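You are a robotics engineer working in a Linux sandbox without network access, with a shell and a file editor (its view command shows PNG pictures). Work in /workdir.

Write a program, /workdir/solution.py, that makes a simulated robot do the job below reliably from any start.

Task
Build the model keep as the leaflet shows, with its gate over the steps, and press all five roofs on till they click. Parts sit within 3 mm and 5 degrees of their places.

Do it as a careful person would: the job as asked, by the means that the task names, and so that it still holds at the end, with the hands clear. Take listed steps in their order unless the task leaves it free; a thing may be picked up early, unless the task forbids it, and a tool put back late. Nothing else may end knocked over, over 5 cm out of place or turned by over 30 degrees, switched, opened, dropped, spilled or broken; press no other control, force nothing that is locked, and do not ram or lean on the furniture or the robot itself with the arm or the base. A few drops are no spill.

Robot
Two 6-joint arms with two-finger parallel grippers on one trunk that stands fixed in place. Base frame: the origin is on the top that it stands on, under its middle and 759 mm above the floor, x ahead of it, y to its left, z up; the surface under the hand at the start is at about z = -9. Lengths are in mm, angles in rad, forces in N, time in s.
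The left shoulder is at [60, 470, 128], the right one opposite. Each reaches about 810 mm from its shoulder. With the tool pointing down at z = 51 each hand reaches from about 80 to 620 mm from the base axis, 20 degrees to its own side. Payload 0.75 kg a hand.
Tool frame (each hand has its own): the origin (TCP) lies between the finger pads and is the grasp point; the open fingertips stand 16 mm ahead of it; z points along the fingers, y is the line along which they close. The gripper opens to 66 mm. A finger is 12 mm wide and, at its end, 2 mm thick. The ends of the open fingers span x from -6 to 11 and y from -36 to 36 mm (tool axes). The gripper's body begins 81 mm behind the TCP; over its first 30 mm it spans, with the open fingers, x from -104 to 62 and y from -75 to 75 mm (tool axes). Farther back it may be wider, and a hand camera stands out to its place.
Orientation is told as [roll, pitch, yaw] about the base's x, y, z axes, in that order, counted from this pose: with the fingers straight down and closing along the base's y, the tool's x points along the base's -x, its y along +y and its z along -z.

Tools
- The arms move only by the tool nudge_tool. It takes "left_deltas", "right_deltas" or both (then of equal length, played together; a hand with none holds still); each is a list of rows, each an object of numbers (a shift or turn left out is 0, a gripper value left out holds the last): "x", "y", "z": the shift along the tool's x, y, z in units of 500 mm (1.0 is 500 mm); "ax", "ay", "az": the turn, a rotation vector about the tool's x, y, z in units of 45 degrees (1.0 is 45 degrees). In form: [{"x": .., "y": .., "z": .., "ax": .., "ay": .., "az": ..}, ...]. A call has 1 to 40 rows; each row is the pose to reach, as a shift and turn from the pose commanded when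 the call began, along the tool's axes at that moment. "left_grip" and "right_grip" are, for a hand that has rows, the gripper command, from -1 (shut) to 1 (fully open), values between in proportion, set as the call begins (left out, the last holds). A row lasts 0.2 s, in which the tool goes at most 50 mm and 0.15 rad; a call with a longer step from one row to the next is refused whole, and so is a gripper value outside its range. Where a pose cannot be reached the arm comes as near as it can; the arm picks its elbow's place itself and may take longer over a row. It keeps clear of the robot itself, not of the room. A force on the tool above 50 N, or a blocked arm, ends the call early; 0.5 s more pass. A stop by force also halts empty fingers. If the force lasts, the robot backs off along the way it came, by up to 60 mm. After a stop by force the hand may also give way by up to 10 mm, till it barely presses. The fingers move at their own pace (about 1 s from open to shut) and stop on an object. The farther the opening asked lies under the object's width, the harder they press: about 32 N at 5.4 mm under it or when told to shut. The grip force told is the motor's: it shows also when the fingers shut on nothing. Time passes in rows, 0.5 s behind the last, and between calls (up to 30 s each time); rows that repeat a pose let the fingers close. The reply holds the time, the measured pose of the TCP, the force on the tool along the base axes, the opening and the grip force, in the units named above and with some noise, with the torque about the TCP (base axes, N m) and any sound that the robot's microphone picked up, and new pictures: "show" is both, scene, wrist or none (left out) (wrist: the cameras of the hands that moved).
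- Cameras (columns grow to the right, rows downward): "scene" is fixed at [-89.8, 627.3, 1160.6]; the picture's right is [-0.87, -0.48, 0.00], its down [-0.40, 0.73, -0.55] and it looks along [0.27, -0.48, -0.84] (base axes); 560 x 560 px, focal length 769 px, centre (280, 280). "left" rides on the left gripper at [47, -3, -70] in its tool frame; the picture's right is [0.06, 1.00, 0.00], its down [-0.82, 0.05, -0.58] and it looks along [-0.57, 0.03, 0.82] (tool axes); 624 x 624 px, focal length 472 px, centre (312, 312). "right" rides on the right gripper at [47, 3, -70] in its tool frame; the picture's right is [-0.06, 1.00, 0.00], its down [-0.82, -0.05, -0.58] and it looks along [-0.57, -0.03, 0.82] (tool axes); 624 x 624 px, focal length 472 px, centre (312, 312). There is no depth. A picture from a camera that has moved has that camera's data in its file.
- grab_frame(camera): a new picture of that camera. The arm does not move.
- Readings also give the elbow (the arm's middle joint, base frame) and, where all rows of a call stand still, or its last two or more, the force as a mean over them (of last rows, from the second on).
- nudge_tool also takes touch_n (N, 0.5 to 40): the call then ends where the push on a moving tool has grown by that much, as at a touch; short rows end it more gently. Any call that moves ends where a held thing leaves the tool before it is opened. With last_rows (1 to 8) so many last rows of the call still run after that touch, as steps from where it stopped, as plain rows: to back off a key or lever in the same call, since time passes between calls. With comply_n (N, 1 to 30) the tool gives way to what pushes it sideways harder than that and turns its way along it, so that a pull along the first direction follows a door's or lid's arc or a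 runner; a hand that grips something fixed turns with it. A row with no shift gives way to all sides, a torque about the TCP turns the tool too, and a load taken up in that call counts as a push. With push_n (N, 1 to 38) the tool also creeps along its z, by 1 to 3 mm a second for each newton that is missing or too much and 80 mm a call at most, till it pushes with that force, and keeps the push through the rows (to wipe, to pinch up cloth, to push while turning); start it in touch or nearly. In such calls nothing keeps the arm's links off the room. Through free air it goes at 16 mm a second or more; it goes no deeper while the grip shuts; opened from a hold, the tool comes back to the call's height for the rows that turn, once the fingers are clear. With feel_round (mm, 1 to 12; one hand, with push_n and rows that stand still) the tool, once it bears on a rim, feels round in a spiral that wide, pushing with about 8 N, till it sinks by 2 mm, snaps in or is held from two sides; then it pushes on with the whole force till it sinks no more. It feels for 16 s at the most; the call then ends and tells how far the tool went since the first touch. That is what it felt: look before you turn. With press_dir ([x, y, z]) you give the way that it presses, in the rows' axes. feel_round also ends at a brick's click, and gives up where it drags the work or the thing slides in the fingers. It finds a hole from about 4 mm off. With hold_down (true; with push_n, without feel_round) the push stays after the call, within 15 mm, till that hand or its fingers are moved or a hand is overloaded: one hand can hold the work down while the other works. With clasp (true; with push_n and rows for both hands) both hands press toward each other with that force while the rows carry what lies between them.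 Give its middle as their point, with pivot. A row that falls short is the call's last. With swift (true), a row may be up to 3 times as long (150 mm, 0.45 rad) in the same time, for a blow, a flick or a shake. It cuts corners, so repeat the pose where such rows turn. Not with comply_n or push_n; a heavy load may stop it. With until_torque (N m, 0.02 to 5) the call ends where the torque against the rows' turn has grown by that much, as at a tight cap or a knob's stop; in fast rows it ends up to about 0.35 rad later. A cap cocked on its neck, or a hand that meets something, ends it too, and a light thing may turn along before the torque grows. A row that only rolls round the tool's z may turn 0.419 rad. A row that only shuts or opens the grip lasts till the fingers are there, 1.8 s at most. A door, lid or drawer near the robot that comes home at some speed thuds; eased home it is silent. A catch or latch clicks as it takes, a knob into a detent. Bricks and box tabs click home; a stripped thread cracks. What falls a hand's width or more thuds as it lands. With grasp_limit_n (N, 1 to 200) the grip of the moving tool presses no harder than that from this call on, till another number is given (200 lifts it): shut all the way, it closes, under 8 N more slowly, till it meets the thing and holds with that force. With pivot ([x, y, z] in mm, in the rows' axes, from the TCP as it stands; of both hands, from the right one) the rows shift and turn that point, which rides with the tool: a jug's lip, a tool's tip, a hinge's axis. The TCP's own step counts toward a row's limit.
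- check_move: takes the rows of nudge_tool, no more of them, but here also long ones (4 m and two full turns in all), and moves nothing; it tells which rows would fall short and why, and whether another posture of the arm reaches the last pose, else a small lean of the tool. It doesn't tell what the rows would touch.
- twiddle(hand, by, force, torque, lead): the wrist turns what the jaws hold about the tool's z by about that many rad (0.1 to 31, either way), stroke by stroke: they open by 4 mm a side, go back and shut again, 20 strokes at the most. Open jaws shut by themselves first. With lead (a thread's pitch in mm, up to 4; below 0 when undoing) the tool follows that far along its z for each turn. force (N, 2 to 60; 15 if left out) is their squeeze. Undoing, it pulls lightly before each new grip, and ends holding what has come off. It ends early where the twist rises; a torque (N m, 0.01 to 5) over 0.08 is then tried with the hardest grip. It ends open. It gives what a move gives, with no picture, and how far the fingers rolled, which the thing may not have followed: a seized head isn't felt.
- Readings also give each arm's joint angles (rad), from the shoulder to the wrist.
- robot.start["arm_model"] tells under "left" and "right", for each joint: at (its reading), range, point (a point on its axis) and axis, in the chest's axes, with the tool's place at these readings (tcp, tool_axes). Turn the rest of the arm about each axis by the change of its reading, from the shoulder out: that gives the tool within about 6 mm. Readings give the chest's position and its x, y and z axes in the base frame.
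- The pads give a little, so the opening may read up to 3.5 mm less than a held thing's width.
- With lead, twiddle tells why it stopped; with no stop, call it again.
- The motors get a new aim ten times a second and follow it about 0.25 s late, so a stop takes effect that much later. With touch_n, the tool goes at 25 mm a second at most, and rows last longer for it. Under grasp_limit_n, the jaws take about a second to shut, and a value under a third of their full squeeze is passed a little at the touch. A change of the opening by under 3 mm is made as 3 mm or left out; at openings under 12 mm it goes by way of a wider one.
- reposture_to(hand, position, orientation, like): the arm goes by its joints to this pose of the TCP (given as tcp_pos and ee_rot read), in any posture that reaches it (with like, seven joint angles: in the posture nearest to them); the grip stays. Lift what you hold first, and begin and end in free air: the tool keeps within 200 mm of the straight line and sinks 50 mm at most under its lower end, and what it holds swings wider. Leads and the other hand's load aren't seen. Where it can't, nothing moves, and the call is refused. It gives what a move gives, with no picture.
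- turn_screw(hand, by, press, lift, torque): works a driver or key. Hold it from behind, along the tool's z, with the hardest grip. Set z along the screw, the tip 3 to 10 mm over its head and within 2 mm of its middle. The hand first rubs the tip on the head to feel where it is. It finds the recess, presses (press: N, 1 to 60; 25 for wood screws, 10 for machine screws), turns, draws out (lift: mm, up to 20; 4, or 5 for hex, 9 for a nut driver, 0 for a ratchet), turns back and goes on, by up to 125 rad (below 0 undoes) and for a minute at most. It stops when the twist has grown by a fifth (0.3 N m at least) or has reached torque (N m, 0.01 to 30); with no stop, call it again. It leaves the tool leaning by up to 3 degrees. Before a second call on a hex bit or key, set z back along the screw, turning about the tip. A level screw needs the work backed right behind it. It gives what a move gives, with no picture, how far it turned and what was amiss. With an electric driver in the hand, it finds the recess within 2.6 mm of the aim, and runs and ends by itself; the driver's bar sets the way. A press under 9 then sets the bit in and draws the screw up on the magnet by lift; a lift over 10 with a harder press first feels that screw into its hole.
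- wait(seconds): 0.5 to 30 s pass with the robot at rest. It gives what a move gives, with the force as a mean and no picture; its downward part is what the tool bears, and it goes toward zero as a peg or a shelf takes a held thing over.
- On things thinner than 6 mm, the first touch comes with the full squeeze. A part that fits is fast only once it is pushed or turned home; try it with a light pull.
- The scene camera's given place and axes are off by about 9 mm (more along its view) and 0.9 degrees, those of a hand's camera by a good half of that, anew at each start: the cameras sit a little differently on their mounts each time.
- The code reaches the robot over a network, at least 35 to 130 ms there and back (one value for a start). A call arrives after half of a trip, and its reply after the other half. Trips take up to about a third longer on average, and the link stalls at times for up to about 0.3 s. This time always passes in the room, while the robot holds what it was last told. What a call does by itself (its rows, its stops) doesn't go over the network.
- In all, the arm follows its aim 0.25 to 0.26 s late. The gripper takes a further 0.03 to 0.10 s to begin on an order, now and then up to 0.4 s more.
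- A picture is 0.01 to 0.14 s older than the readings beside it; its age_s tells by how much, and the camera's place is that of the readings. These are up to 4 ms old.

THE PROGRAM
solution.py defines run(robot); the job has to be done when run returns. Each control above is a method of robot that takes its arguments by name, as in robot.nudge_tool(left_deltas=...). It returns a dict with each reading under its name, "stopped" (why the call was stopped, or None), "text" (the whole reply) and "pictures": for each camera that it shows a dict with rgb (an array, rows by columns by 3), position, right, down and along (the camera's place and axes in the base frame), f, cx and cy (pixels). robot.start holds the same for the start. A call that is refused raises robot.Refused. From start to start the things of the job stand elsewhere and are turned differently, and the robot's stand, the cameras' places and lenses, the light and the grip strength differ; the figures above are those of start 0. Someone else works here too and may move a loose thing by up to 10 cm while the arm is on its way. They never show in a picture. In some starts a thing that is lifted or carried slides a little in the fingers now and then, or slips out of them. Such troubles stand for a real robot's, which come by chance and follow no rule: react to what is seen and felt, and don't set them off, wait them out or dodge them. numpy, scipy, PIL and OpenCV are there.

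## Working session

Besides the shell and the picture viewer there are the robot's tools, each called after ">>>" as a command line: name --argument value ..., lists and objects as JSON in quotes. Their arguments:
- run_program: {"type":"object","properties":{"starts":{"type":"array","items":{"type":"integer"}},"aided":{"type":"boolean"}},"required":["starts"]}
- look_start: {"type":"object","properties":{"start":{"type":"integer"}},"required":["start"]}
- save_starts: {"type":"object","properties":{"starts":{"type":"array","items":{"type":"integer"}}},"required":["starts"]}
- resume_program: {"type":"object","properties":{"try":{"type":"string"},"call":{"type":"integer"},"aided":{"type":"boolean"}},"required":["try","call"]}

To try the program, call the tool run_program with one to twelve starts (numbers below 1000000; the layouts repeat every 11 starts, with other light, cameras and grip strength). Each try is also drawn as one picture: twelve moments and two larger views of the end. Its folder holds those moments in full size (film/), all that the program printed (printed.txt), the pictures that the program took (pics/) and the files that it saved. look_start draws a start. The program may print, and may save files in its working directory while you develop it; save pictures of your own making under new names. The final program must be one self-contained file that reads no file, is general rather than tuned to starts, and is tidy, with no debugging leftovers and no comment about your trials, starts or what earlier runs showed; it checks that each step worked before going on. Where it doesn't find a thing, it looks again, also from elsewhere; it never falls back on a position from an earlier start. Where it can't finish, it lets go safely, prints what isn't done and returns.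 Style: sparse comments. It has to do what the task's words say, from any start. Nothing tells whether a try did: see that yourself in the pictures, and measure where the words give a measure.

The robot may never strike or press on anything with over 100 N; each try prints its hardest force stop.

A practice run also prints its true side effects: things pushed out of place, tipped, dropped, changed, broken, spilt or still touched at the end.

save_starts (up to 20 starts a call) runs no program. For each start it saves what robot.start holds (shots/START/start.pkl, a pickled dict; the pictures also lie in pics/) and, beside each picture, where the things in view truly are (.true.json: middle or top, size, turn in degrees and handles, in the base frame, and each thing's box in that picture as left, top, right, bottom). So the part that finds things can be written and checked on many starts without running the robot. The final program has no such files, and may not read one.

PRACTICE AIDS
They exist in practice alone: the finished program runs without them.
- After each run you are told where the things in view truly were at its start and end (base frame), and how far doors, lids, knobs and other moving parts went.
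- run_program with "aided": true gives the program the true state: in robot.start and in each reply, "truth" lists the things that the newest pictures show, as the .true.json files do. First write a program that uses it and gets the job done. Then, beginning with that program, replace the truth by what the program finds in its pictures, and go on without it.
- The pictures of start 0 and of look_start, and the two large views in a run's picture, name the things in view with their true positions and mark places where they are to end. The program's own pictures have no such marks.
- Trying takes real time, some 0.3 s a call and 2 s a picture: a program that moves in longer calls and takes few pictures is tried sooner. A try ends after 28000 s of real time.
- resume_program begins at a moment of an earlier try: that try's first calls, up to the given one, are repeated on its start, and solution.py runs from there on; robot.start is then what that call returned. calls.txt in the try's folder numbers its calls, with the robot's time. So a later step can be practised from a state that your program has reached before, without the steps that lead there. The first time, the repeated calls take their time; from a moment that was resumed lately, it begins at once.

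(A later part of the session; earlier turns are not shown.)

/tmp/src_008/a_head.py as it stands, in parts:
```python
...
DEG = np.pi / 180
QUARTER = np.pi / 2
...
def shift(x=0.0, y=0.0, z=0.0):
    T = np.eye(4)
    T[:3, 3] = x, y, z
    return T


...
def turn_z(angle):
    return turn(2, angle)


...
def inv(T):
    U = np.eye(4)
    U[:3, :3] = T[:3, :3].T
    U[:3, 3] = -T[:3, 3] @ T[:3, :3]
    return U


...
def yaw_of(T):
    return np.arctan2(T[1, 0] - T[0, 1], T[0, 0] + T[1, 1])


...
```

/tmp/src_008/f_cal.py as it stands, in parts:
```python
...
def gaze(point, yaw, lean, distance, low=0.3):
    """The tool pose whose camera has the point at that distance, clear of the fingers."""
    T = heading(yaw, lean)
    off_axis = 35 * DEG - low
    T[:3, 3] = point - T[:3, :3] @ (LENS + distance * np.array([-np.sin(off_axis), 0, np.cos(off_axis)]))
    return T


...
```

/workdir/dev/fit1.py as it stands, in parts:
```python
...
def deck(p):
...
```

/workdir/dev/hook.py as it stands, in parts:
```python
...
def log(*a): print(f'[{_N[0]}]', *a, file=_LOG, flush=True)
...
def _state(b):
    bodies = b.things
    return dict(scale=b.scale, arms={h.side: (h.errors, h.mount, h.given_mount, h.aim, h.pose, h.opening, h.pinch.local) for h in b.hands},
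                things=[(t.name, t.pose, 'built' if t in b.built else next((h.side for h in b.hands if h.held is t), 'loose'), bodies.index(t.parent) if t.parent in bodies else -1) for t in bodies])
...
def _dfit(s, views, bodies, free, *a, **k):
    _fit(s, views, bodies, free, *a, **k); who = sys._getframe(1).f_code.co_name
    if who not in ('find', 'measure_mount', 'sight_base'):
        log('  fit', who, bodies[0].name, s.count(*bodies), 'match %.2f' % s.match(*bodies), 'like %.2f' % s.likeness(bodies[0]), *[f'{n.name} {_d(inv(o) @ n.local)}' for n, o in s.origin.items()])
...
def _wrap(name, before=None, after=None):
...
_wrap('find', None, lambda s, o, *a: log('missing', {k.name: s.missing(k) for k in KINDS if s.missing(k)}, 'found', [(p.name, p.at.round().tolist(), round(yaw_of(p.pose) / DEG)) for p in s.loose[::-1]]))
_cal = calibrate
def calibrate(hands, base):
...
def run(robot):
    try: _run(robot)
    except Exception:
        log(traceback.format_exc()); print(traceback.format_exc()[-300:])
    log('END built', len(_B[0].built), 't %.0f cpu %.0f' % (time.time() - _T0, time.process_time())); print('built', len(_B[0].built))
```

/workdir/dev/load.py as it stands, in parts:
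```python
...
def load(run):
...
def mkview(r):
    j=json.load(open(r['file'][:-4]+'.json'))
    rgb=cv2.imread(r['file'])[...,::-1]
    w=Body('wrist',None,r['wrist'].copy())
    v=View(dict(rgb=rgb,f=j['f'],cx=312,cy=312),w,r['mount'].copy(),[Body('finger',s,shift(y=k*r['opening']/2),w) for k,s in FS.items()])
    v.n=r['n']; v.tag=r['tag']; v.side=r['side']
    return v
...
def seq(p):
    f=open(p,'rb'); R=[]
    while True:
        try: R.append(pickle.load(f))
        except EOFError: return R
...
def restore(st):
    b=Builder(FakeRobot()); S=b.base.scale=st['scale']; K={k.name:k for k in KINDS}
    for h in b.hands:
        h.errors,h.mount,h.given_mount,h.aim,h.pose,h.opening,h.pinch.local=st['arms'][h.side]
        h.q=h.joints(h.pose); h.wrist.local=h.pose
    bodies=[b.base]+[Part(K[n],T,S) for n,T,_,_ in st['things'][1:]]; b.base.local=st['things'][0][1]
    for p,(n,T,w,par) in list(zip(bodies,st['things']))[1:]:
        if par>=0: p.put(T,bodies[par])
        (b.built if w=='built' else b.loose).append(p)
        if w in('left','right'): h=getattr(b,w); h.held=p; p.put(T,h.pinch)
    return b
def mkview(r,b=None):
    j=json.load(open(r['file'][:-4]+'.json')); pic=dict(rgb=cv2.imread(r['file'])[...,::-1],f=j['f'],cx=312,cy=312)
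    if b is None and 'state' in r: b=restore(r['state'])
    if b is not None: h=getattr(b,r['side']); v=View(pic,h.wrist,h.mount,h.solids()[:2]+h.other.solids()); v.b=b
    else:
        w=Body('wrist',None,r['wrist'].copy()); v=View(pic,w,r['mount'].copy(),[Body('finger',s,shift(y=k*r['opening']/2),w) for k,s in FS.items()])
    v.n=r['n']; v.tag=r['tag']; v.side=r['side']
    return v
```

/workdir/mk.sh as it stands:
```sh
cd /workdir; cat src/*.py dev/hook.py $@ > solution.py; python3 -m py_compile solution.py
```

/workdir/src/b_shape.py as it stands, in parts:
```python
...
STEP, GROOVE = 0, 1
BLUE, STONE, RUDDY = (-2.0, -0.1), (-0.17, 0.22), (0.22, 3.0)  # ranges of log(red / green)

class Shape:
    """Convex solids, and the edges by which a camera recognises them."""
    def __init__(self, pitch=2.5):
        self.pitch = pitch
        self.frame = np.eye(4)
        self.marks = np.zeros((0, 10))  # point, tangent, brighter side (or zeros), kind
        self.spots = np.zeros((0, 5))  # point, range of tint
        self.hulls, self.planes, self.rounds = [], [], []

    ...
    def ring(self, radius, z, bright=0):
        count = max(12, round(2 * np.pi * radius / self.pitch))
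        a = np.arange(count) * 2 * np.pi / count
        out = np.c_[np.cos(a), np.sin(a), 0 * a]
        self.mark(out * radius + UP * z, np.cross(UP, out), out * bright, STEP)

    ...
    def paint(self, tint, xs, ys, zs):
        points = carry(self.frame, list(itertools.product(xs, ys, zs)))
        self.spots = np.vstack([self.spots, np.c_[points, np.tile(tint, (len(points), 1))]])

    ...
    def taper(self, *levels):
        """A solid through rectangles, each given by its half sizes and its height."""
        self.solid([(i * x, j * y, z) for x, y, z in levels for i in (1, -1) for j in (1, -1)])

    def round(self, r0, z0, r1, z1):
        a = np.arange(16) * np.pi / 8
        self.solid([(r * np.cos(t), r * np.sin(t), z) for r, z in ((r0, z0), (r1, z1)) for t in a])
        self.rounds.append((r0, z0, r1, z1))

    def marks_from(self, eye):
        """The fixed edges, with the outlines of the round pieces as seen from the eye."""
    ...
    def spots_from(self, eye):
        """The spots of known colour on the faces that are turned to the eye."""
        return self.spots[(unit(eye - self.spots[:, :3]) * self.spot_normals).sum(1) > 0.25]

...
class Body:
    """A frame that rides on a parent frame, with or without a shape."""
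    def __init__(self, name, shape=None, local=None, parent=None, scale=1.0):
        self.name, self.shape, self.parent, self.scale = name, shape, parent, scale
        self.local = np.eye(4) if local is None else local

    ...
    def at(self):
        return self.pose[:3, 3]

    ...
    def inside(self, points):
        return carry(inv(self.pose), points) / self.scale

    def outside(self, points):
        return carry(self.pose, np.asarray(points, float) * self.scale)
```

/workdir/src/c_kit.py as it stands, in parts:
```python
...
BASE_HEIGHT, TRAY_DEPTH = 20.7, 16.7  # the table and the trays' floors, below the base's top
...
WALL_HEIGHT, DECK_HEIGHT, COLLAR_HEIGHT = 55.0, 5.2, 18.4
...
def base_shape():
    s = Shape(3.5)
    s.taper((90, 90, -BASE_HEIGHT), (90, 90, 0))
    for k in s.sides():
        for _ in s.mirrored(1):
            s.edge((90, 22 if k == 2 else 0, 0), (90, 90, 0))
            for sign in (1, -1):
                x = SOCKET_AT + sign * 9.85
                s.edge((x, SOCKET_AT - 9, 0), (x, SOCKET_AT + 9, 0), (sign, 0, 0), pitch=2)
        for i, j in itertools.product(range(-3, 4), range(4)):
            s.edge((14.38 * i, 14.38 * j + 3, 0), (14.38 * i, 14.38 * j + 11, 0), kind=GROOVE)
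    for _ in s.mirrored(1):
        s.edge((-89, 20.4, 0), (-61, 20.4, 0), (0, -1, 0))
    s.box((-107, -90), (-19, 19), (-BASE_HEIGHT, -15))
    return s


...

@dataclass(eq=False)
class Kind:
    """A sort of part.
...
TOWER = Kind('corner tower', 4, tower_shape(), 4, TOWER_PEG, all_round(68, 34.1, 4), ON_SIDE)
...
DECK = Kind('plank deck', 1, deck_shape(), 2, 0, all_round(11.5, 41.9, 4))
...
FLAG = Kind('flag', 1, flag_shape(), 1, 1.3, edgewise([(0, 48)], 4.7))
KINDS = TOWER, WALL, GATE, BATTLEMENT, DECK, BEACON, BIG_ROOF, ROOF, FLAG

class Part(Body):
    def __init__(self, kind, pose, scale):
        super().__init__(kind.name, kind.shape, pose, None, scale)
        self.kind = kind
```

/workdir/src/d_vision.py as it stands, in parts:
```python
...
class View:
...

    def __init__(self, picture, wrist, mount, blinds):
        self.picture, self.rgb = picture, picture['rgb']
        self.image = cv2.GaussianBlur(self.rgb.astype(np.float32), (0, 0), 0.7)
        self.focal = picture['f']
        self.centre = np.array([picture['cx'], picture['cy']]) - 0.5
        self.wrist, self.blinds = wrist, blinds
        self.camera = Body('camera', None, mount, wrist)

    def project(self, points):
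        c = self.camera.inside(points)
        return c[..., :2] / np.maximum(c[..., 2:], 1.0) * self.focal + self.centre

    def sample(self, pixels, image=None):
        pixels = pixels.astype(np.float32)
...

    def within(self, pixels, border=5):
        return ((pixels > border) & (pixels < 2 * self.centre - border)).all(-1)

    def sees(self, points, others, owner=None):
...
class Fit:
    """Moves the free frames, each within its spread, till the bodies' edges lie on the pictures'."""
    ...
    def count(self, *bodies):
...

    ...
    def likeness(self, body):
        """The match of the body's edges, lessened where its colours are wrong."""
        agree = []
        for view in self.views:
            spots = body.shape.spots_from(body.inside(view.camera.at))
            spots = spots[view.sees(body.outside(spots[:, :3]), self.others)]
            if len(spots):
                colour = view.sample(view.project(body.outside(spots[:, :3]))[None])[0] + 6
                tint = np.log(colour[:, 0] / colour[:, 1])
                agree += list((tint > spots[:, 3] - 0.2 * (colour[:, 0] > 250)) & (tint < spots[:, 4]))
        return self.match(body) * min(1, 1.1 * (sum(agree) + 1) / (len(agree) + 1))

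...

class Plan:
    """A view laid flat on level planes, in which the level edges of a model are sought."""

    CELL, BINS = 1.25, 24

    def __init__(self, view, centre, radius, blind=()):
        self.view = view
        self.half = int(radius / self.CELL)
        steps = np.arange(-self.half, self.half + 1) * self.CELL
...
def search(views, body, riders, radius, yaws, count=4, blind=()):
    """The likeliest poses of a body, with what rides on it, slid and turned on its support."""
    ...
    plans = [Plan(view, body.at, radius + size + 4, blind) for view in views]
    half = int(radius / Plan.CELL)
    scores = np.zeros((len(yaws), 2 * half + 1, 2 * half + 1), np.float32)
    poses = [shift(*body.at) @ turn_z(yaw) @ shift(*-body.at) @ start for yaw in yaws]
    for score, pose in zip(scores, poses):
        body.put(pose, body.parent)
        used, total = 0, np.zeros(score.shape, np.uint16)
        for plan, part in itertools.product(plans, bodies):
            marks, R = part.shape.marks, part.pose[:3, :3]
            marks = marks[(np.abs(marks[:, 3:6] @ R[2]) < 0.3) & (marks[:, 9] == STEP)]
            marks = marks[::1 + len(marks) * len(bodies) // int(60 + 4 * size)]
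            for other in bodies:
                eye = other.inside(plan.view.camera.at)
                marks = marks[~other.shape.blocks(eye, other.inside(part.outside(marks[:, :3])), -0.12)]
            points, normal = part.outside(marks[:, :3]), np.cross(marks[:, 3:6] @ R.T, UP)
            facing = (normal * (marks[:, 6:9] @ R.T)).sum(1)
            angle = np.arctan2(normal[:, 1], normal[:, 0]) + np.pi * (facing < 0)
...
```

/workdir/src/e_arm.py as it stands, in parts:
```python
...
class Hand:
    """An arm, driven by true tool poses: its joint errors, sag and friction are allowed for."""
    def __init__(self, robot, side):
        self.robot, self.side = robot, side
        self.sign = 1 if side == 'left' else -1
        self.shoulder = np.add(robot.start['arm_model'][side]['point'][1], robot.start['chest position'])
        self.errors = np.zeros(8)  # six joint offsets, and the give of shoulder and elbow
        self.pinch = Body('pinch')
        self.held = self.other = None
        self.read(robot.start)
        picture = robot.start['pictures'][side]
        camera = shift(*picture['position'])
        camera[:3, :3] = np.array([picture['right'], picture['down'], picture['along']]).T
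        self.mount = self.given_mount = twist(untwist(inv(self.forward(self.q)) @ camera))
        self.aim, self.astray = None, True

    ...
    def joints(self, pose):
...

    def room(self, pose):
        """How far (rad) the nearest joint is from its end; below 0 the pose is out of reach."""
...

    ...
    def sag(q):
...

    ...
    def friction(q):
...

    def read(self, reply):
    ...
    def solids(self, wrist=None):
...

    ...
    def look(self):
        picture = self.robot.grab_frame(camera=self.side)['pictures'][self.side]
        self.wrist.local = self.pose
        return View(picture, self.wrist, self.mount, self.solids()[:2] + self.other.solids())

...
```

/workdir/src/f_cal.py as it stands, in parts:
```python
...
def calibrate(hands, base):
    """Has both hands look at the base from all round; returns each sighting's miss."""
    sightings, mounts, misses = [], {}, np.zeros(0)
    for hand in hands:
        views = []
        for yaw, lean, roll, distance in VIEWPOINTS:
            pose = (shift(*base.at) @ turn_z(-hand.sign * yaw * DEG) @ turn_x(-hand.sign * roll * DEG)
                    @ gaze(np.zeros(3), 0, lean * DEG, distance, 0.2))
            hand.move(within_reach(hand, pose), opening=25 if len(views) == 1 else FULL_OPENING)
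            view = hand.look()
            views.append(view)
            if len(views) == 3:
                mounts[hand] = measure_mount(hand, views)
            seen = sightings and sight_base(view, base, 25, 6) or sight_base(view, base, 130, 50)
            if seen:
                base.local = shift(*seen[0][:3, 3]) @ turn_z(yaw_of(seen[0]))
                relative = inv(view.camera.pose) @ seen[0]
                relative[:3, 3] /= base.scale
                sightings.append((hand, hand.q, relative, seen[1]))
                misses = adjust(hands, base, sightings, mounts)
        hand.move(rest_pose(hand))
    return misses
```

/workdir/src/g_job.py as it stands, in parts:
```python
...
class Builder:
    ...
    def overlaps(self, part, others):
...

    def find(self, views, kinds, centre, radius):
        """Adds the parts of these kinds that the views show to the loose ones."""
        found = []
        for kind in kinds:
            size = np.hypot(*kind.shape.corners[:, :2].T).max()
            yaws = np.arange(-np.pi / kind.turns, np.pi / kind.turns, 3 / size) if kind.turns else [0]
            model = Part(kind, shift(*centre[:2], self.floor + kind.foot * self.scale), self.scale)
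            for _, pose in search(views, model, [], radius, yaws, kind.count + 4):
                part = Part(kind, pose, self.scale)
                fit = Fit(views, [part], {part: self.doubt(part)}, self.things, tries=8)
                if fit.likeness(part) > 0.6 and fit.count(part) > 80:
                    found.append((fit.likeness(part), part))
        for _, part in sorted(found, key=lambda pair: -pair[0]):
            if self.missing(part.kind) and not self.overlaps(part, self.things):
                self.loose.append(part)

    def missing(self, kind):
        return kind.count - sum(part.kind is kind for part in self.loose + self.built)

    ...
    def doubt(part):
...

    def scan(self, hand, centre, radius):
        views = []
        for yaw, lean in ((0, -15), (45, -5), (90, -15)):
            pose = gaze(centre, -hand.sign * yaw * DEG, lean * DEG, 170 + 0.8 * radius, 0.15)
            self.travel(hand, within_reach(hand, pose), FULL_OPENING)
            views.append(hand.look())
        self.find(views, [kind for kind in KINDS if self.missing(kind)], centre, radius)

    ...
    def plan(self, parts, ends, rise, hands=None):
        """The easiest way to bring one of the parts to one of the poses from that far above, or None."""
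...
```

View /workdir/pics/a.png

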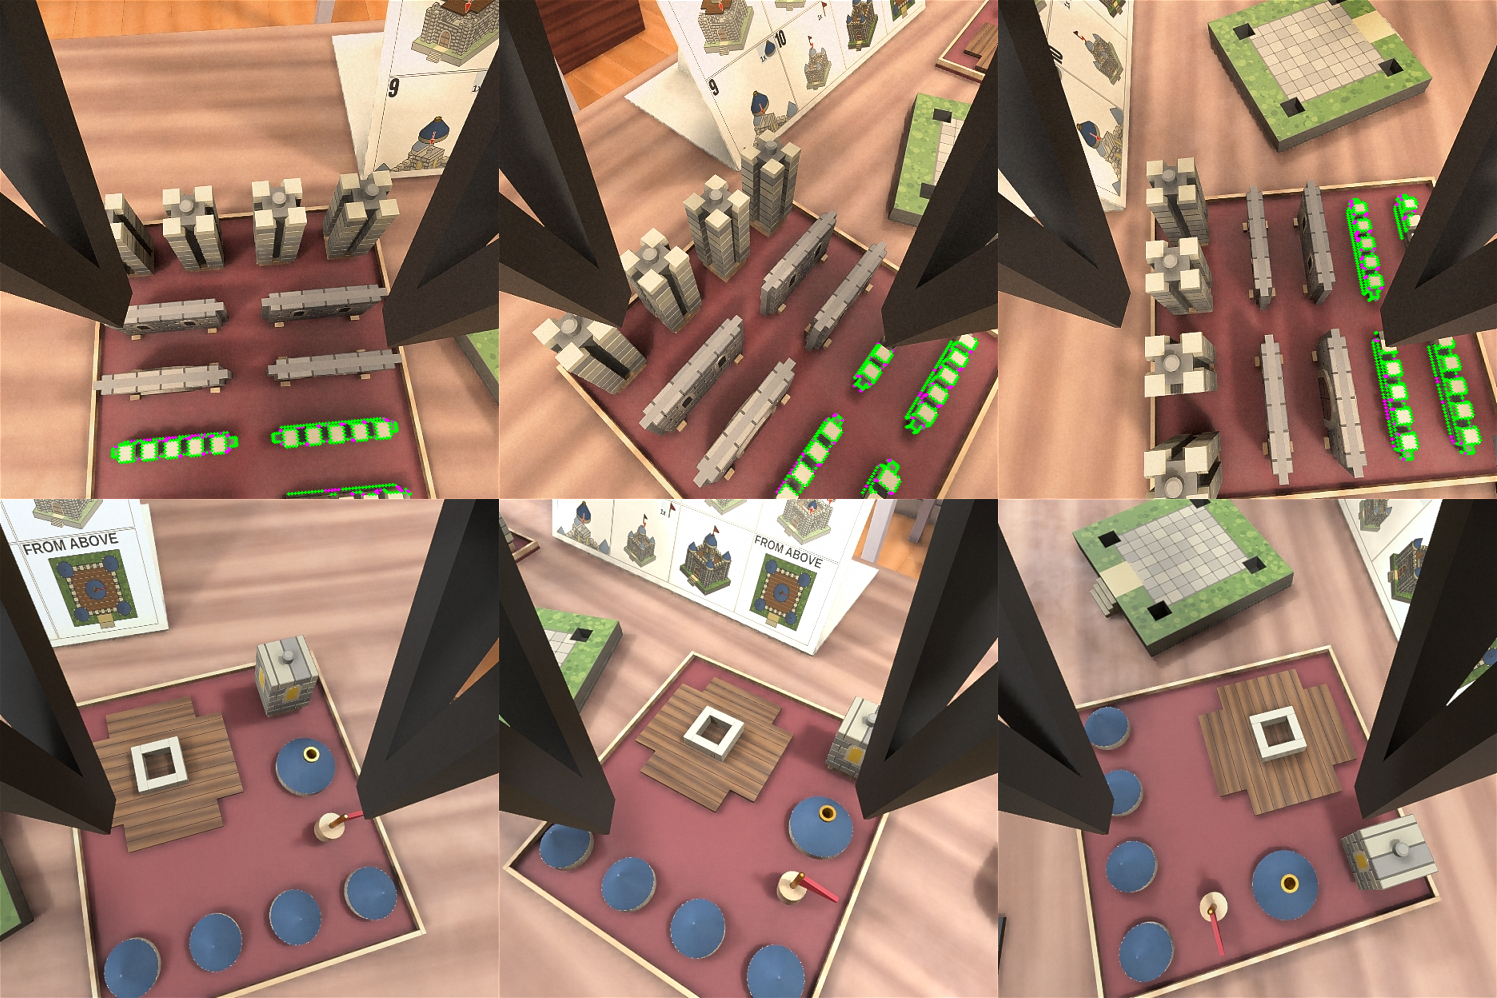

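```bash
cd /workdir && cat > /tmp/a.py <<'E'
exec(open('/workdir/dev/load.py').read())
G=np.array([(x,y,0) for x in np.arange(-36,37,14.4) for y in np.arange(-36,37,14.4)])
for s in (0,1,3,5):
    A=load(f'/workdir/runs/009_start{s}')
    for side,i0,j0 in (('left',0,18),('right',9,21)):
        c=[]
        for r in A[i0+1:i0+9]:
            v=mkview(r); P=v.b.base.outside(G); P=P[v.sees(P,[])]; col=v.sample(v.project(P)[None])[0]+6; c.append(np.r_[np.median(np.log(col[:,0]/col[:,1])),np.median(col[:,0])])
        c=np.array(c); print(s,side,'court',c[:,0],c[:,1].round().astype(int))
        b=restore(A[24]['state']); b2=restore(A[-1]['state']); b.loose+=[p for p in b2.loose if not b.overlaps(p,b.loose)]
        D={}
        for r in A[j0:j0+3]:
            v=mkview(r)
            for p in b.loose:
                sp=p.shape.spots_from(p.inside(v.camera.at)); sp=sp[v.sees(p.outside(sp[:,:3]),b.things)]
                if len(sp):
                    col=v.sample(v.project(p.outside(sp[:,:3]))[None])[0]+6
                    for a,t in zip(sp,np.log(col[:,0]/col[:,1])): D.setdefault((p.name[:6],a[3]),[]).append(t)
        print('   ',' '.join(f'{k[0]}{k[1]}:{np.percentile(d,[5,50,95])}' for k,d in D.items() if len(d)>2))
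E
python3 /tmp/a.py
```

```text
0 left court [-0.01 -0.01 -0.    0.   -0.01 -0.   -0.01 -0.01] [194 155 150 170 180 173 153 195]
    window-0.17:[-0.02  0.01  0.04] battle-0.17:[-0.07 -0.04 -0.02] gate w-0.17:[-0.02 -0.02 -0.01] gate w0.22:[0.35 0.4  0.45] corner-0.17:[-0.06  0.01  0.04]
0 right court [0.06 0.06 0.05 0.05 0.06 0.05 0.06 0.05] [203 177 213 216 220 213 212 194]
    small -2.0:[-0.26 -0.24 -0.16] big ro-2.0:[-0.26 -0.23 -0.21] plank -0.17:[0.03 0.05 0.05] plank 0.22:[0.32 0.34 0.36] beacon-0.17:[0.06 0.08 0.16]
1 left court [0.01 0.02 0.02 0.02 0.01 0.01 0.01 0.01] [188 171 148 145 185 190 181 198]
    window-0.17:[-0.    0.03  0.05] gate w-0.17:[-0.01 -0.    0.01] gate w0.22:[0.41 0.43 0.49] battle-0.17:[-0.04 -0.02  0.01] corner-0.17:[-0.01  0.01  0.05]
1 right court [-0.   -0.01 -0.   -0.   -0.   -0.   -0.   -0.  ] [260 242 238 242 258 253 252 258]
    big ro-2.0:[-0.29 -0.27 -0.25] small -2.0:[-0.29 -0.27 -0.24] flag0.22:[0.62 0.65 0.7 ] plank -0.17:[-0. -0.  0.] plank 0.22:[0.34 0.35 0.37] beacon-0.17:[-0.01  0.02  0.06] corner-0.17:[0.02 0.03 0.04]
3 left court [0.12 0.13 0.13 0.12 0.12 0.12 0.12 0.11] [224 209 161 199 228 231 219 230]
    corner-0.17:[0.07 0.11 0.14] window-0.17:[0.1  0.11 0.12] gate w-0.17:[0.09 0.11 0.12] battle-0.17:[0.05 0.13 0.23]
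3 right court [0.03 0.03 0.04 0.04 0.03 0.03 0.03 0.03] [221 240 184 202 236 239 239 235]
    big ro-2.0:[-0.26 -0.24 -0.22] small -2.0:[-0.26 -0.25 -0.22] plank -0.17:[-0.    0.01  0.01] plank 0.22:[0.24 0.25 0.26] beacon-0.17:[0.02 0.04 0.08]
5 left court [0.02 0.03 0.03 0.03 0.02 0.03 0.03 0.02] [204 186 151 176 197 198 182 201]
    window-0.17:[-0.    0.02  0.04] battle-0.17:[-0.    0.    0.03] corner-0.17:[-0.    0.01  0.04] gate w-0.17:[-0. -0.  0.] gate w0.22:[0.34 0.36 0.43]
5 right court [0.04 0.04 0.04 0.04 0.04 0.04 0.04 0.04] [197 206 204 213 217 221 220 216]
    small -2.0:[-0.29 -0.26 -0.23] plank -0.17:[-0.01 -0.    0.  ] plank 0.22:[0.34 0.36 0.38] big ro-2.0:[-0.29 -0.26 -0.23] beacon-0.17:[0.02 0.06 0.1 ] flag0.22:[0.81 0.96 1.14]
```

```bash
cd /workdir && cat > /tmp/a.py <<'E'
exec(open('/workdir/dev/load.py').read())
np.set_printoptions(precision=0)
M=seq('/workdir/runs/009_start0/moves.pkl')
for m in M:
    if 189<=m['n']<=200 or 215<=m['n']<=224:
        print(m['n'],m['who'][1][:6],'moved',(m['q']-m['q0'])*1e3,'err',(m['q']-m['aim']-Hand.sag(m['q']))*1e3,m['F'],(m['q']*100).round().astype(int))
print(Hand.friction(m['q'])*1e3)
E
python3 /tmp/a.py
```

```text
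189 travel moved [ -436.   515. -1143.   147.   511.  -521.] err [ -6.  24. -16.   8.  12.  -8.] [6.1, -11.2, 1.0] [-99  79  61 -29 148  70]
192 settle moved [  1.  -9.  49.  -2. -35.  14.] err [-8. 14.  3.  5. -1. -2.] [6.2, -10.6, 0.0] [-99  78  66 -29 144  72]
193 settle moved [ 0. -4.  2. -0. -0.  0.] err [-8.  7. 20.  5. -6.  8.] [-1.6, 1.5, -4.5] [-99  77  66 -29 144  72]
194 settle moved [  1.   0. -16.  -3.   6.  -2.] err [ -7. -11.   4.   2.   0.   6.] [-0.6, 1.7, -2.9] [-99  77  64 -29 145  71]
195 settle moved [ 0.  2.  4.  5.  3. -5.] err [-6. -8. -7.  4.  8. -1.] [-4.4, 6.9, -3.3] [-99  78  65 -29 145  71]
196 lower moved [  0.  -6.  68.  -2. -57.  14.] err [-3. 11.  8.  6. -6. -4.] [6.8, -10.4, -0.4] [-99  77  72 -29 139  72]
197 lower moved [ -0.  -7.  83.  -1. -74.  19.] err [-3. 13. -1.  9.  2. -5.] [5.9, -8.3, -0.8] [-99  76  80 -29 132  74]
198 lower moved [  1.   2.  58. -11. -64.  17.] err [-3.  4. -9.  3.  5. -5.] [3.1, -3.7, 0.2] [-99  77  86 -30 126  76]
199 lower moved [  1.   2.  44.  -5. -53.  18.] err [ -1.  -7. -11.   1.   4.   1.] [0.6, -1.6, 0.0] [-99  77  90 -31 120  78]
200 lower moved [  2.  12.  29.  -7. -36.   8.] err [  2. -11. -17.  -2.  12.  -1.] [1.8, -0.2, 8.6] [-99  78  93 -31 117  78]
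215 settle moved [ -7. -12.  59.   7. -44.  -5.] err [ 3. 15. -3.  1. -1.  6.] [4.4, -7.0, 0.2] [-109   63   90   -6  162  -95]
216 settle moved [-0. -0. -3. -6.  5.  0.] err [-5. 14.  9. -1. -0.  5.] [2.3, -3.4, -1.6] [-109   63   89   -6  162  -95]
217 settle moved [-0. -0. -0.  2. -3.  0.] err [-5. 14.  5. -3.  1.  5.] [2.5, -4.4, -1.1] [-109   63   89   -6  162  -95]
218 settle moved [0. 0. 0. 0. 0. 0.] err [-6. 14.  5. -2. -2.  5.] [1.4, -4.6, -1.3] [-109   63   89   -6  162  -95]
219 lower moved [  0.   2.  50.   0. -45.   0.] err [-3. 11.  1. -1. -3.  3.] [4.0, -7.9, -0.4] [-109   63   94   -6  157  -95]
220 lower moved [  0.   0.  67.   0. -72.   0.] err [-3.  6. -0. -1. -4.  3.] [2.5, -6.2, 0.4] [-109   63  101   -6  150  -95]
221 lower moved [ -0.   2.  49.  -0. -59.  -2.] err [-2. -8. -5. -1. -1.  2.] [1.7, -2.0, -0.1] [-109   63  106   -6  144  -95]
222 lower moved [  0.   2.  52.   0. -56.   0.] err [ -2. -21.  11.  -1. -11.   1.] [0.3, -1.0, 1.0] [-109   63  111   -6  139  -95]
223 lower moved [ -0.  18.  20.  -0. -33.   0.] err [ -2. -18.   0.  -1.   1.   2.] [-0.1, 1.9, 0.1] [-109   65  113   -6  135  -95]
224 lower moved [ 0.  3. -0.  0. -6.  0.] err [ -4. -18.  -1.  -2.   5.   3.] [0.2, 1.2, 5.9] [-109   65  113   -6  135  -95]
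[5. 8. 8. 2. 2. 5.]
```

```bash
cd /workdir && python3 - <<'E'
p='src/b_shape.py'; s=open(p).read()
s=s.replace("BLUE, STONE, RUDDY = (-2.0, -0.1), (-0.17, 0.22), (0.22, 3.0)  # ranges of log(red / green)","BLUE, STONE, RUDDY = (-2.0, -0.12), (-0.16, 0.17), (0.13, 3.0)  # log(red / green), against the courtyard's")
open(p,'w').write(s)
p='src/d_vision.py'; s=open(p).read()
s=s.replace("""    def __init__(self, picture, wrist, mount, blinds):
        self.picture, self.rgb = picture, picture['rgb']""","""    def __init__(self, picture, wrist, mount, blinds, cast=0.0):
        self.picture, self.rgb, self.cast = picture, picture['rgb'], cast""")
s=s.replace("""    def within(self, pixels""","""    def tint(self, points):
        \"\"\"The tint at each point, and whether its red is burnt out.\"\"\"
        colour = self.sample(self.project(points)[None])[0] + 6
        return np.log(colour[:, 0] / colour[:, 1]) - self.cast, colour[:, 0] > 250

    def within(self, pixels""")
s=s.replace("""                colour = view.sample(view.project(body.outside(spots[:, :3]))[None])[0] + 6
                tint = np.log(colour[:, 0] / colour[:, 1])
                agree += list((tint > spots[:, 3] - 0.2 * (colour[:, 0] > 250)) & (tint < spots[:, 4]))""","""                tint, burnt = view.tint(body.outside(spots[:, :3]))
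                agree += list((tint > spots[:, 3] - 0.2 * burnt) & (tint < spots[:, 4]))""")
s=s.replace("marks, R = part.shape.marks, part.pose[:3, :3]","marks, R = part.shape.marks_from(part.inside(plan.view.camera.at)), part.pose[:3, :3]")
open(p,'w').write(s)
p='src/e_arm.py'; s=open(p).read()
s=s.replace("self.solids()[:2] + self.other.solids())","self.solids()[:2] + self.other.solids(), np.median(self.casts or [0]))")
s=s.replace("        self.held = self.other = None\n","        self.held = self.other = None\n        self.casts = []\n")
open(p,'w').write(s)
p='src/f_cal.py'; s=open(p).read()
s=s.replace("""                relative = inv(view.camera.pose) @ seen[0]
""","""                paving = base.outside(base.shape.spots[:, :3])
                hand.casts += list(view.tint(paving)[0][view.sees(paving, [])] + view.cast)
                relative = inv(view.camera.pose) @ seen[0]
""")
open(p,'w').write(s)
p='src/c_kit.py'; s=open(p).read()
s=s.replace("""    s.taper((90, 90, -BASE_HEIGHT), (90, 90, 0))
""","""    s.taper((90, 90, -BASE_HEIGHT), (90, 90, 0))
    s.paint(STONE, (-36, -7, 22), (-36, -7, 22), [0])
""")
s=s.replace("""@dataclass(eq=False)
class Kind:""","""def flag_stand_shape():
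    s = Shape(1.5)
    s.round(10.4, -1.3, 10.4, 21.5)
    s.ring(10.4, -1.3)
    s.ring(10.4, 21.5, -1)
    return s


@dataclass(eq=False)
class Kind:""")
s=s.replace("KINDS = TOWER,","FLAG_STAND = flag_stand_shape()\nKINDS = TOWER,")
open(p,'w').write(s)
p='src/g_job.py'; s=open(p).read()
a=s.index('    def find(self'); b=s.index('    def missing(self')
s=s[:a]+'''    def candidates(self, views, model, radius):
        """Parts like the model, slid and turned on its support, each with its likeness."""
        kind, found, tried = model.kind, [], 0
        size = np.hypot(*(model.corners - model.at)[:, :2].T).max()
        yaws = np.arange(-np.pi / kind.turns, np.pi / kind.turns, 3 / size) if kind.turns else [0]
        for _, pose in search(views, model, model.holders(), radius, yaws, 60):
            part = Part(kind, pose, self.scale)
            if self.overlaps(part, self.things + [other for likeness, other in found if likeness > 0.72]):
                continue
            fit = Fit(views, [part], {part: self.doubt(part)}, self.things + part.holders(), tries=8)
            if fit.likeness(part) > 0.6 and fit.count(part) > 80:
                found.append((fit.likeness(part), part))
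            tried += 1
            if tried > self.missing(kind) + 5:
                break
        return found

    def find(self, views, kinds, centre, radius):
        """Adds the parts of these kinds that the views show to the loose ones."""
        found = []
        for kind in kinds:
            model = Part(kind, shift(*centre[:2], self.floor + kind.foot * self.scale), self.scale)
            found += self.candidates(views, model, radius)
        for _, part in sorted(found, key=lambda pair: -pair[0]):
            if self.missing(part.kind) and not self.overlaps(part, self.things):
                self.loose.append(part)
                if part.kind is DECK and roughness(views, part, 0) < roughness(views, part, QUARTER):
                    part.local = part.local @ turn_z(QUARTER)

'''+s[b:]
open(p,'w').write(s)
p='src/c_kit.py'; s=open(p).read()
s=s.replace("""        self.kind = kind
""","""        self.kind = kind

    def holders(self):
        return [Body('flag stand', FLAG_STAND, None, self, self.scale)] if self.kind is FLAG else []
""")
open(p,'w').write(s)
p='src/d_vision.py'; s=open(p).read()
s=s.replace('''class Plan:''','''def roughness(views, deck, yaw):
    """How much the deck's brightness changes along that heading: most across the planks."""
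    steps = np.arange(-38, 38, 1.3)
    points = np.array([(x, y, DECK_HEIGHT) for x in steps for y in steps if max(abs(x), abs(y)) > 24])
    here, there = deck.outside(points), deck.outside(points + turn_z(yaw)[:3, 0] * 1.5)
    changes = [np.ptp(view.sample(view.project(np.array([here, there]))), axis=0)[view.sees(here, [deck])]
               for view in views]
    return np.vstack(changes).sum()


class Plan:''')
open(p,'w').write(s)
p='dev/hook.py'; s=open(p).read()
s=s.replace("return dict(scale=b.scale,","return dict(scale=b.scale, casts={h.side: list(h.casts) for h in b.hands},")
s=s.replace("not in ('find', 'measure_mount'","not in ('candidates', 'measure_mount'")
s=s.replace("_cal = calibrate","_wrap('candidates', None, lambda s, o, v, m, r: log('  cand', m.name, [(round(float(l), 2), p.at.round().tolist()) for l, p in o]))\n_cal = calibrate")
open(p,'w').write(s)
p='dev/load.py'; s=open(p).read()
s=s.replace("        h.q=h.joints(h.pose); h.wrist.local=h.pose","        h.q=h.joints(h.pose); h.wrist.local=h.pose; h.casts=st.get('casts',{}).get(h.side,[0.04])")
s=s.replace("h.solids()[:2]+h.other.solids())","h.solids()[:2]+h.other.solids(),np.median(h.casts or [0]))")
open(p,'w').write(s)
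E
cat > /tmp/a.py <<'E'
exec(open('/workdir/dev/load.py').read())
import time
for s in (0,1,3,5):
  A=load(f'/workdir/runs/009_start{s}'); b=restore(A[18]['state'])
  for i0 in (18,21):
    views=[mkview(r) for r in A[i0:i0+3]]; h=getattr(b,views[0].side)
    if s==3 and i0==18:
        for v in views: v.cast=.12
    centre=np.r_[b.base.at[:2]+[45,285*h.sign],b.floor]; t=time.time()
    b.find(views,[k for k in KINDS if b.missing(k)],centre,200)
    for yaw,lean in ((0,15),(0,5),(15,10),(30,15),(-20,10)):
        print('%.2f'%h.room(gaze(centre,-h.sign*yaw*DEG,lean*DEG,330,.15)),end=' ')
  d=[p for p in b.loose if p.kind is DECK][0]
  print(s,[k.name for k in KINDS if b.missing(k)],yaw_of(d.pose)/DEG,roughness(views,d,0)/roughness(views,d,QUARTER),time.time()-t)
E
python3 /tmp/a.py
```

```text
0.81 0.70 0.79 0.69 0.70 0.66 0.64 0.69 0.58 0.68 0 [] -5.516106439637227 2.3906367 5.427756309509277
0.77 0.66 0.75 0.69 0.67 0.65 0.59 0.64 0.57 0.64 1 [] 176.76525742010006 1.9296262 5.4998650550842285
0.80 0.68 0.76 0.67 0.70 0.79 0.68 0.76 0.66 0.71 3 ['battlement'] 12.547249054168475 2.833313 6.418561220169067
0.73 0.64 0.71 0.65 0.65 0.65 0.59 0.62 0.57 0.63 5 [] -1.2966066931574143 2.693585 5.98593544960022
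```

```bash
cd /workdir && python3 - <<'E'
p='src/g_job.py'; s=open(p).read()
s=s.replace("""((0, -15), (45, -5), (90, -15)):
            pose = gaze(centre, -hand.sign * yaw * DEG, lean * DEG, 170 + 0.8 * radius, 0.15)""","""((0, 10), (45, -15), (100, -10)):
            pose = gaze(centre, -hand.sign * yaw * DEG, lean * DEG, 150 + radius, 0.2)""")
open(p,'w').write(s)
p='dev/hook.py'; s=open(p).read()
s=s.replace("print(traceback.format_exc()[-300:])","print(traceback.format_exc()[-100:])")
open(p,'w').write(s)
E
sh mk.sh
```

```text
(no output)
```

>>> run_program --starts '[2,4,6,7]' --aided true

```text
start 2: the program ran to its end; ended at 948 s after 605 calls; force stops 0; side effects: none; picture: runs/010_start2/film.png
truly, at the start (base frame, mm): keep base middle [303.0, -37.0, 2.0], turned -91.0 degrees; corner tower middle [477.0, 324.0, 53.0], turned -103.0 degrees; corner tower middle [461.0, 256.0, 53.0], turned -103.0 degrees; corner tower middle [445.0, 189.0, 53.0], turned -103.0 degrees; corner tower middle [429.0, 121.0, 53.0], turned -103.0 degrees; gate wall middle [353.0, 316.0, 26.0], turned -103.0 degrees; battlement middle [302.0, 328.0, 7.0], turned -103.0 degrees; window wall middle [322.0, 185.0, 26.0], turned -103.0 degrees; battlement middle [271.0, 197.0, 7.0], turned -103.0 degrees; window wall middle [404.0, 304.0, 26.0], turned -103.0 degrees; battlement middle [253.0, 340.0, 7.0], turned -103.0 degrees; window wall middle [373.0, 173.0, 26.0], turned -103.0 degrees; battlement middle [222.0, 209.0, 7.0], turned -103.0 degrees; plank deck middle [380.0, -262.0, 6.0], turned -84.0 degrees; beacon tower middle [442.0, -396.0, 36.0], turned -84.0 degrees; model flag middle [295.0, -427.0, 31.0], turned -84.0 degrees
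truly, at the end (base frame, mm): keep base middle [308.0, -40.0, 2.0], turned -91.0 degrees; corner tower middle [251.0, -104.0, 56.0], turned 179.0 degrees; corner tower middle [383.0, 24.0, 56.0], turned 179.0 degrees; corner tower middle [253.0, 26.0, 56.0], turned 179.0 degrees; corner tower middle [381.0, -106.0, 56.0], turned 179.0 degrees; gate wall middle [252.0, -39.0, 44.0], turned -91.0 degrees; battlement middle [252.0, -39.0, 92.0], turned -91.0 degrees; window wall middle [316.0, -105.0, 44.0], turned 179.0 degrees; battlement middle [383.0, -40.0, 92.0], turned -91.0 degrees; window wall middle [318.0, 25.0, 44.0], turned -1.0 degrees; battlement middle [318.0, 25.0, 92.0], turned -1.0 degrees; battlement middle [316.0, -105.0, 92.0], turned 179.0 degrees; plank deck middle [316.0, -39.0, 85.0], turned -91.0 degrees; beacon tower middle [317.0, -39.0, 124.0], turned -1.0 degrees; model flag middle [295.0, -420.0, 31.0], turned -85.0 degrees; small roof middle [383.0, 24.0, 126.0], turned -30.0 degrees
back right roof the small roof is gone
back right roof no small roof can be brought there
back right roof no small roof can be brought there
back right roof no small roof can be brought there
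uble(f'no {kind.name} can be brought there')
<run_path>.Trouble: no small roof can be brought there

built 17

start 4: the program ran to its end; ended at 157 s after 86 calls; force stops 0; side effects: keep tower0 is still touched; picture: runs/010_start4/film.png
truly, at the start (base frame, mm): keep base middle [262.0, -30.0, 9.0], turned -80.0 degrees; corner tower middle [436.0, 362.0, 59.0], turned -88.0 degrees; corner tower middle [438.0, 295.0, 59.0], turned -88.0 degrees; corner tower middle [441.0, 228.0, 59.0], turned -88.0 degrees; corner tower middle [443.0, 160.0, 59.0], turned -88.0 degrees; gate wall middle [322.0, 322.0, 32.0], turned -88.0 degrees; battlement middle [271.0, 320.0, 14.0], turned -88.0 degrees; window wall middle [327.0, 191.0, 32.0], turned -88.0 degrees; battlement middle [276.0, 189.0, 14.0], turned -88.0 degrees; window wall middle [373.0, 324.0, 32.0], turned -88.0 degrees; battlement middle [222.0, 318.0, 14.0], turned -88.0 degrees; window wall middle [378.0, 193.0, 32.0], turned -88.0 degrees; battlement middle [227.0, 188.0, 14.0], turned -88.0 degrees; plank deck middle [409.0, -261.0, 13.0], turned -88.0 degrees; beacon tower middle [460.0, -395.0, 42.0], turned -88.0 degrees; model flag middle [316.0, -416.0, 37.0], turned -88.0 degrees
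truly, at the end (base frame, mm): keep base middle [264.0, -34.0, 9.0], turned -81.0 degrees; corner tower middle [345.0, -83.0, 63.0], turned -170.0 degrees; corner tower middle [438.0, 295.0, 59.0], turned -88.0 degrees; corner tower middle [441.0, 228.0, 59.0], turned -88.0 degrees; corner tower middle [443.0, 160.0, 59.0], turned -88.0 degrees; gate wall middle [322.0, 322.0, 32.0], turned -88.0 degrees; battlement middle [271.0, 320.0, 14.0], turned -88.0 degrees; window wall middle [327.0, 191.0, 32.0], turned -88.0 degrees; battlement middle [276.0, 189.0, 14.0], turned -88.0 degrees; window wall middle [373.0, 324.0, 32.0], turned -88.0 degrees; battlement middle [222.0, 318.0, 14.0], turned -88.0 degrees; window wall middle [378.0, 193.0, 32.0], turned -88.0 degrees; battlement middle [227.0, 187.0, 14.0], turned -88.0 degrees; plank deck middle [409.0, -261.0, 13.0], turned -88.0 degrees; beacon tower middle [460.0, -395.0, 42.0], turned -88.0 degrees; model flag middle [316.0, -416.0, 37.0], turned -88.0 degrees
back right tower the corner tower is not to be seen in the hand
 is not to be seen in the hand')
<run_path>.Trouble: the corner tower is not to be seen in the hand

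built 0

start 6: the program ran to its end; ended at 621 s after 334 calls; force stops 0; side effects: none; picture: runs/010_start6/film.png
truly, at the start (base frame, mm): keep base middle [317.0, -16.0, 1.0], turned -83.0 degrees; corner tower middle [406.0, 349.0, 50.0], turned -87.0 degrees; corner tower middle [410.0, 284.0, 50.0], turned -87.0 degrees; corner tower middle [414.0, 218.0, 50.0], turned -87.0 degrees; corner tower middle [417.0, 152.0, 50.0], turned -87.0 degrees; gate wall middle [296.0, 308.0, 24.0], turned -87.0 degrees; battlement middle [246.0, 306.0, 6.0], turned -87.0 degrees; window wall middle [303.0, 181.0, 24.0], turned -87.0 degrees; battlement middle [253.0, 178.0, 6.0], turned -87.0 degrees; window wall middle [346.0, 311.0, 24.0], turned -87.0 degrees; battlement middle [198.0, 303.0, 6.0], turned -87.0 degrees; window wall middle [353.0, 184.0, 24.0], turned -87.0 degrees; battlement middle [205.0, 176.0, 6.0], turned -87.0 degrees; plank deck middle [392.0, -227.0, 5.0], turned -87.0 degrees; beacon tower middle [445.0, -357.0, 34.0], turned -87.0 degrees; model flag middle [304.0, -379.0, 29.0], turned -87.0 degrees
truly, at the end (base frame, mm): keep base middle [317.0, -16.0, 1.0], turned -83.0 degrees; corner tower middle [272.0, -84.0, 53.0], turned -173.0 degrees; corner tower middle [379.0, 54.0, 53.0], turned -173.0 degrees; corner tower middle [257.0, 38.0, 53.0], turned -173.0 degrees; corner tower middle [395.0, -69.0, 53.0], turned -82.0 degrees; gate wall middle [296.0, 308.0, 24.0], turned -87.0 degrees; battlement middle [246.0, 306.0, 6.0], turned -87.0 degrees; window wall middle [321.0, 185.0, 13.0], turned -87.0 degrees; battlement middle [253.0, 178.0, 6.0], turned -87.0 degrees; window wall middle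 [333.0, -77.0, 41.0], turned -173.0 degrees; battlement middle [198.0, 303.0, 6.0], turned -87.0 degrees; window wall middle [376.0, 185.0, 10.0], turned -87.0 degrees; battlement middle [205.0, 176.0, 6.0], turned -87.0 degrees; plank deck middle [392.0, -227.0, 5.0], turned -87.0 degrees; beacon tower middle [445.0, -357.0, 34.0], turned -87.0 degrees; model flag middle [304.0, -379.0, 29.0], turned -87.0 degrees
right wall stopped in row 4 (left hand): the held thing left the tool; the commanded pose is now the measured one
right wall the window wall is not where it was
back wall no window wall can be brought there
back wall no window wall can be brought there
back wall no window wall can be brought there
back wall no window wall can be brought there
ble(f'no {kind.name} can be brought there')
<run_path>.Trouble: no window wall can be brought there

built 5

start 7: the program ran to its end; ended at 817 s after 577 calls; force stops 0; side effects: none; picture: runs/010_start7/film.png
truly, at the start (base frame, mm): keep base middle [297.0, -16.0, 2.0], turned -85.0 degrees; corner tower middle [431.0, 360.0, 53.0], turned -97.0 degrees; corner tower middle [422.0, 292.0, 53.0], turned -97.0 degrees; corner tower middle [414.0, 223.0, 53.0], turned -97.0 degrees; corner tower middle [405.0, 155.0, 53.0], turned -97.0 degrees; gate wall middle [309.0, 339.0, 26.0], turned -97.0 degrees; battlement middle [257.0, 346.0, 7.0], turned -97.0 degrees; window wall middle [292.0, 206.0, 26.0], turned -97.0 degrees; battlement middle [240.0, 213.0, 7.0], turned -97.0 degrees; window wall middle [361.0, 332.0, 26.0], turned -97.0 degrees; battlement middle [208.0, 352.0, 7.0], turned -97.0 degrees; window wall middle [344.0, 200.0, 26.0], turned -97.0 degrees; battlement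 middle [190.0, 219.0, 7.0], turned -97.0 degrees; plank deck middle [395.0, -233.0, 6.0], turned -73.0 degrees; model flag middle [342.0, -410.0, 31.0], turned -73.0 degrees; small roof middle [221.0, -226.0, 16.0], turned -73.0 degrees
truly, at the end (base frame, mm): keep base middle [297.0, -17.0, 2.0], turned -85.0 degrees; corner tower middle [376.0, -76.0, 57.0], turned -175.0 degrees; corner tower middle [247.0, -86.0, 57.0], turned -175.0 degrees; corner tower middle [366.0, 54.0, 57.0], turned -175.0 degrees; corner tower middle [236.0, 43.0, 57.0], turned -175.0 degrees; gate wall middle [242.0, -22.0, 44.0], turned -85.0 degrees; battlement middle [241.0, -22.0, 92.0], turned -85.0 degrees; battlement middle [371.0, -12.0, 92.0], turned -85.0 degrees; window wall middle [302.0, 48.0, 44.0], turned 4.0 degrees; battlement middle [301.0, 48.0, 92.0], turned 5.0 degrees; battlement middle [311.0, -81.0, 92.0], turned -175.0 degrees; plank deck middle [305.0, -17.0, 85.0], turned -85.0 degrees; beacon tower middle [305.0, -17.0, 123.0], turned 4.0 degrees; model flag middle [307.0, -33.0, 208.0], turned -86.0 degrees; small roof middle [236.0, 43.0, 126.0], turned -54.0 degrees; small roof middle [366.0, 54.0, 126.0], turned -84.0 degrees
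flag the flag is not where it was
built 20
```

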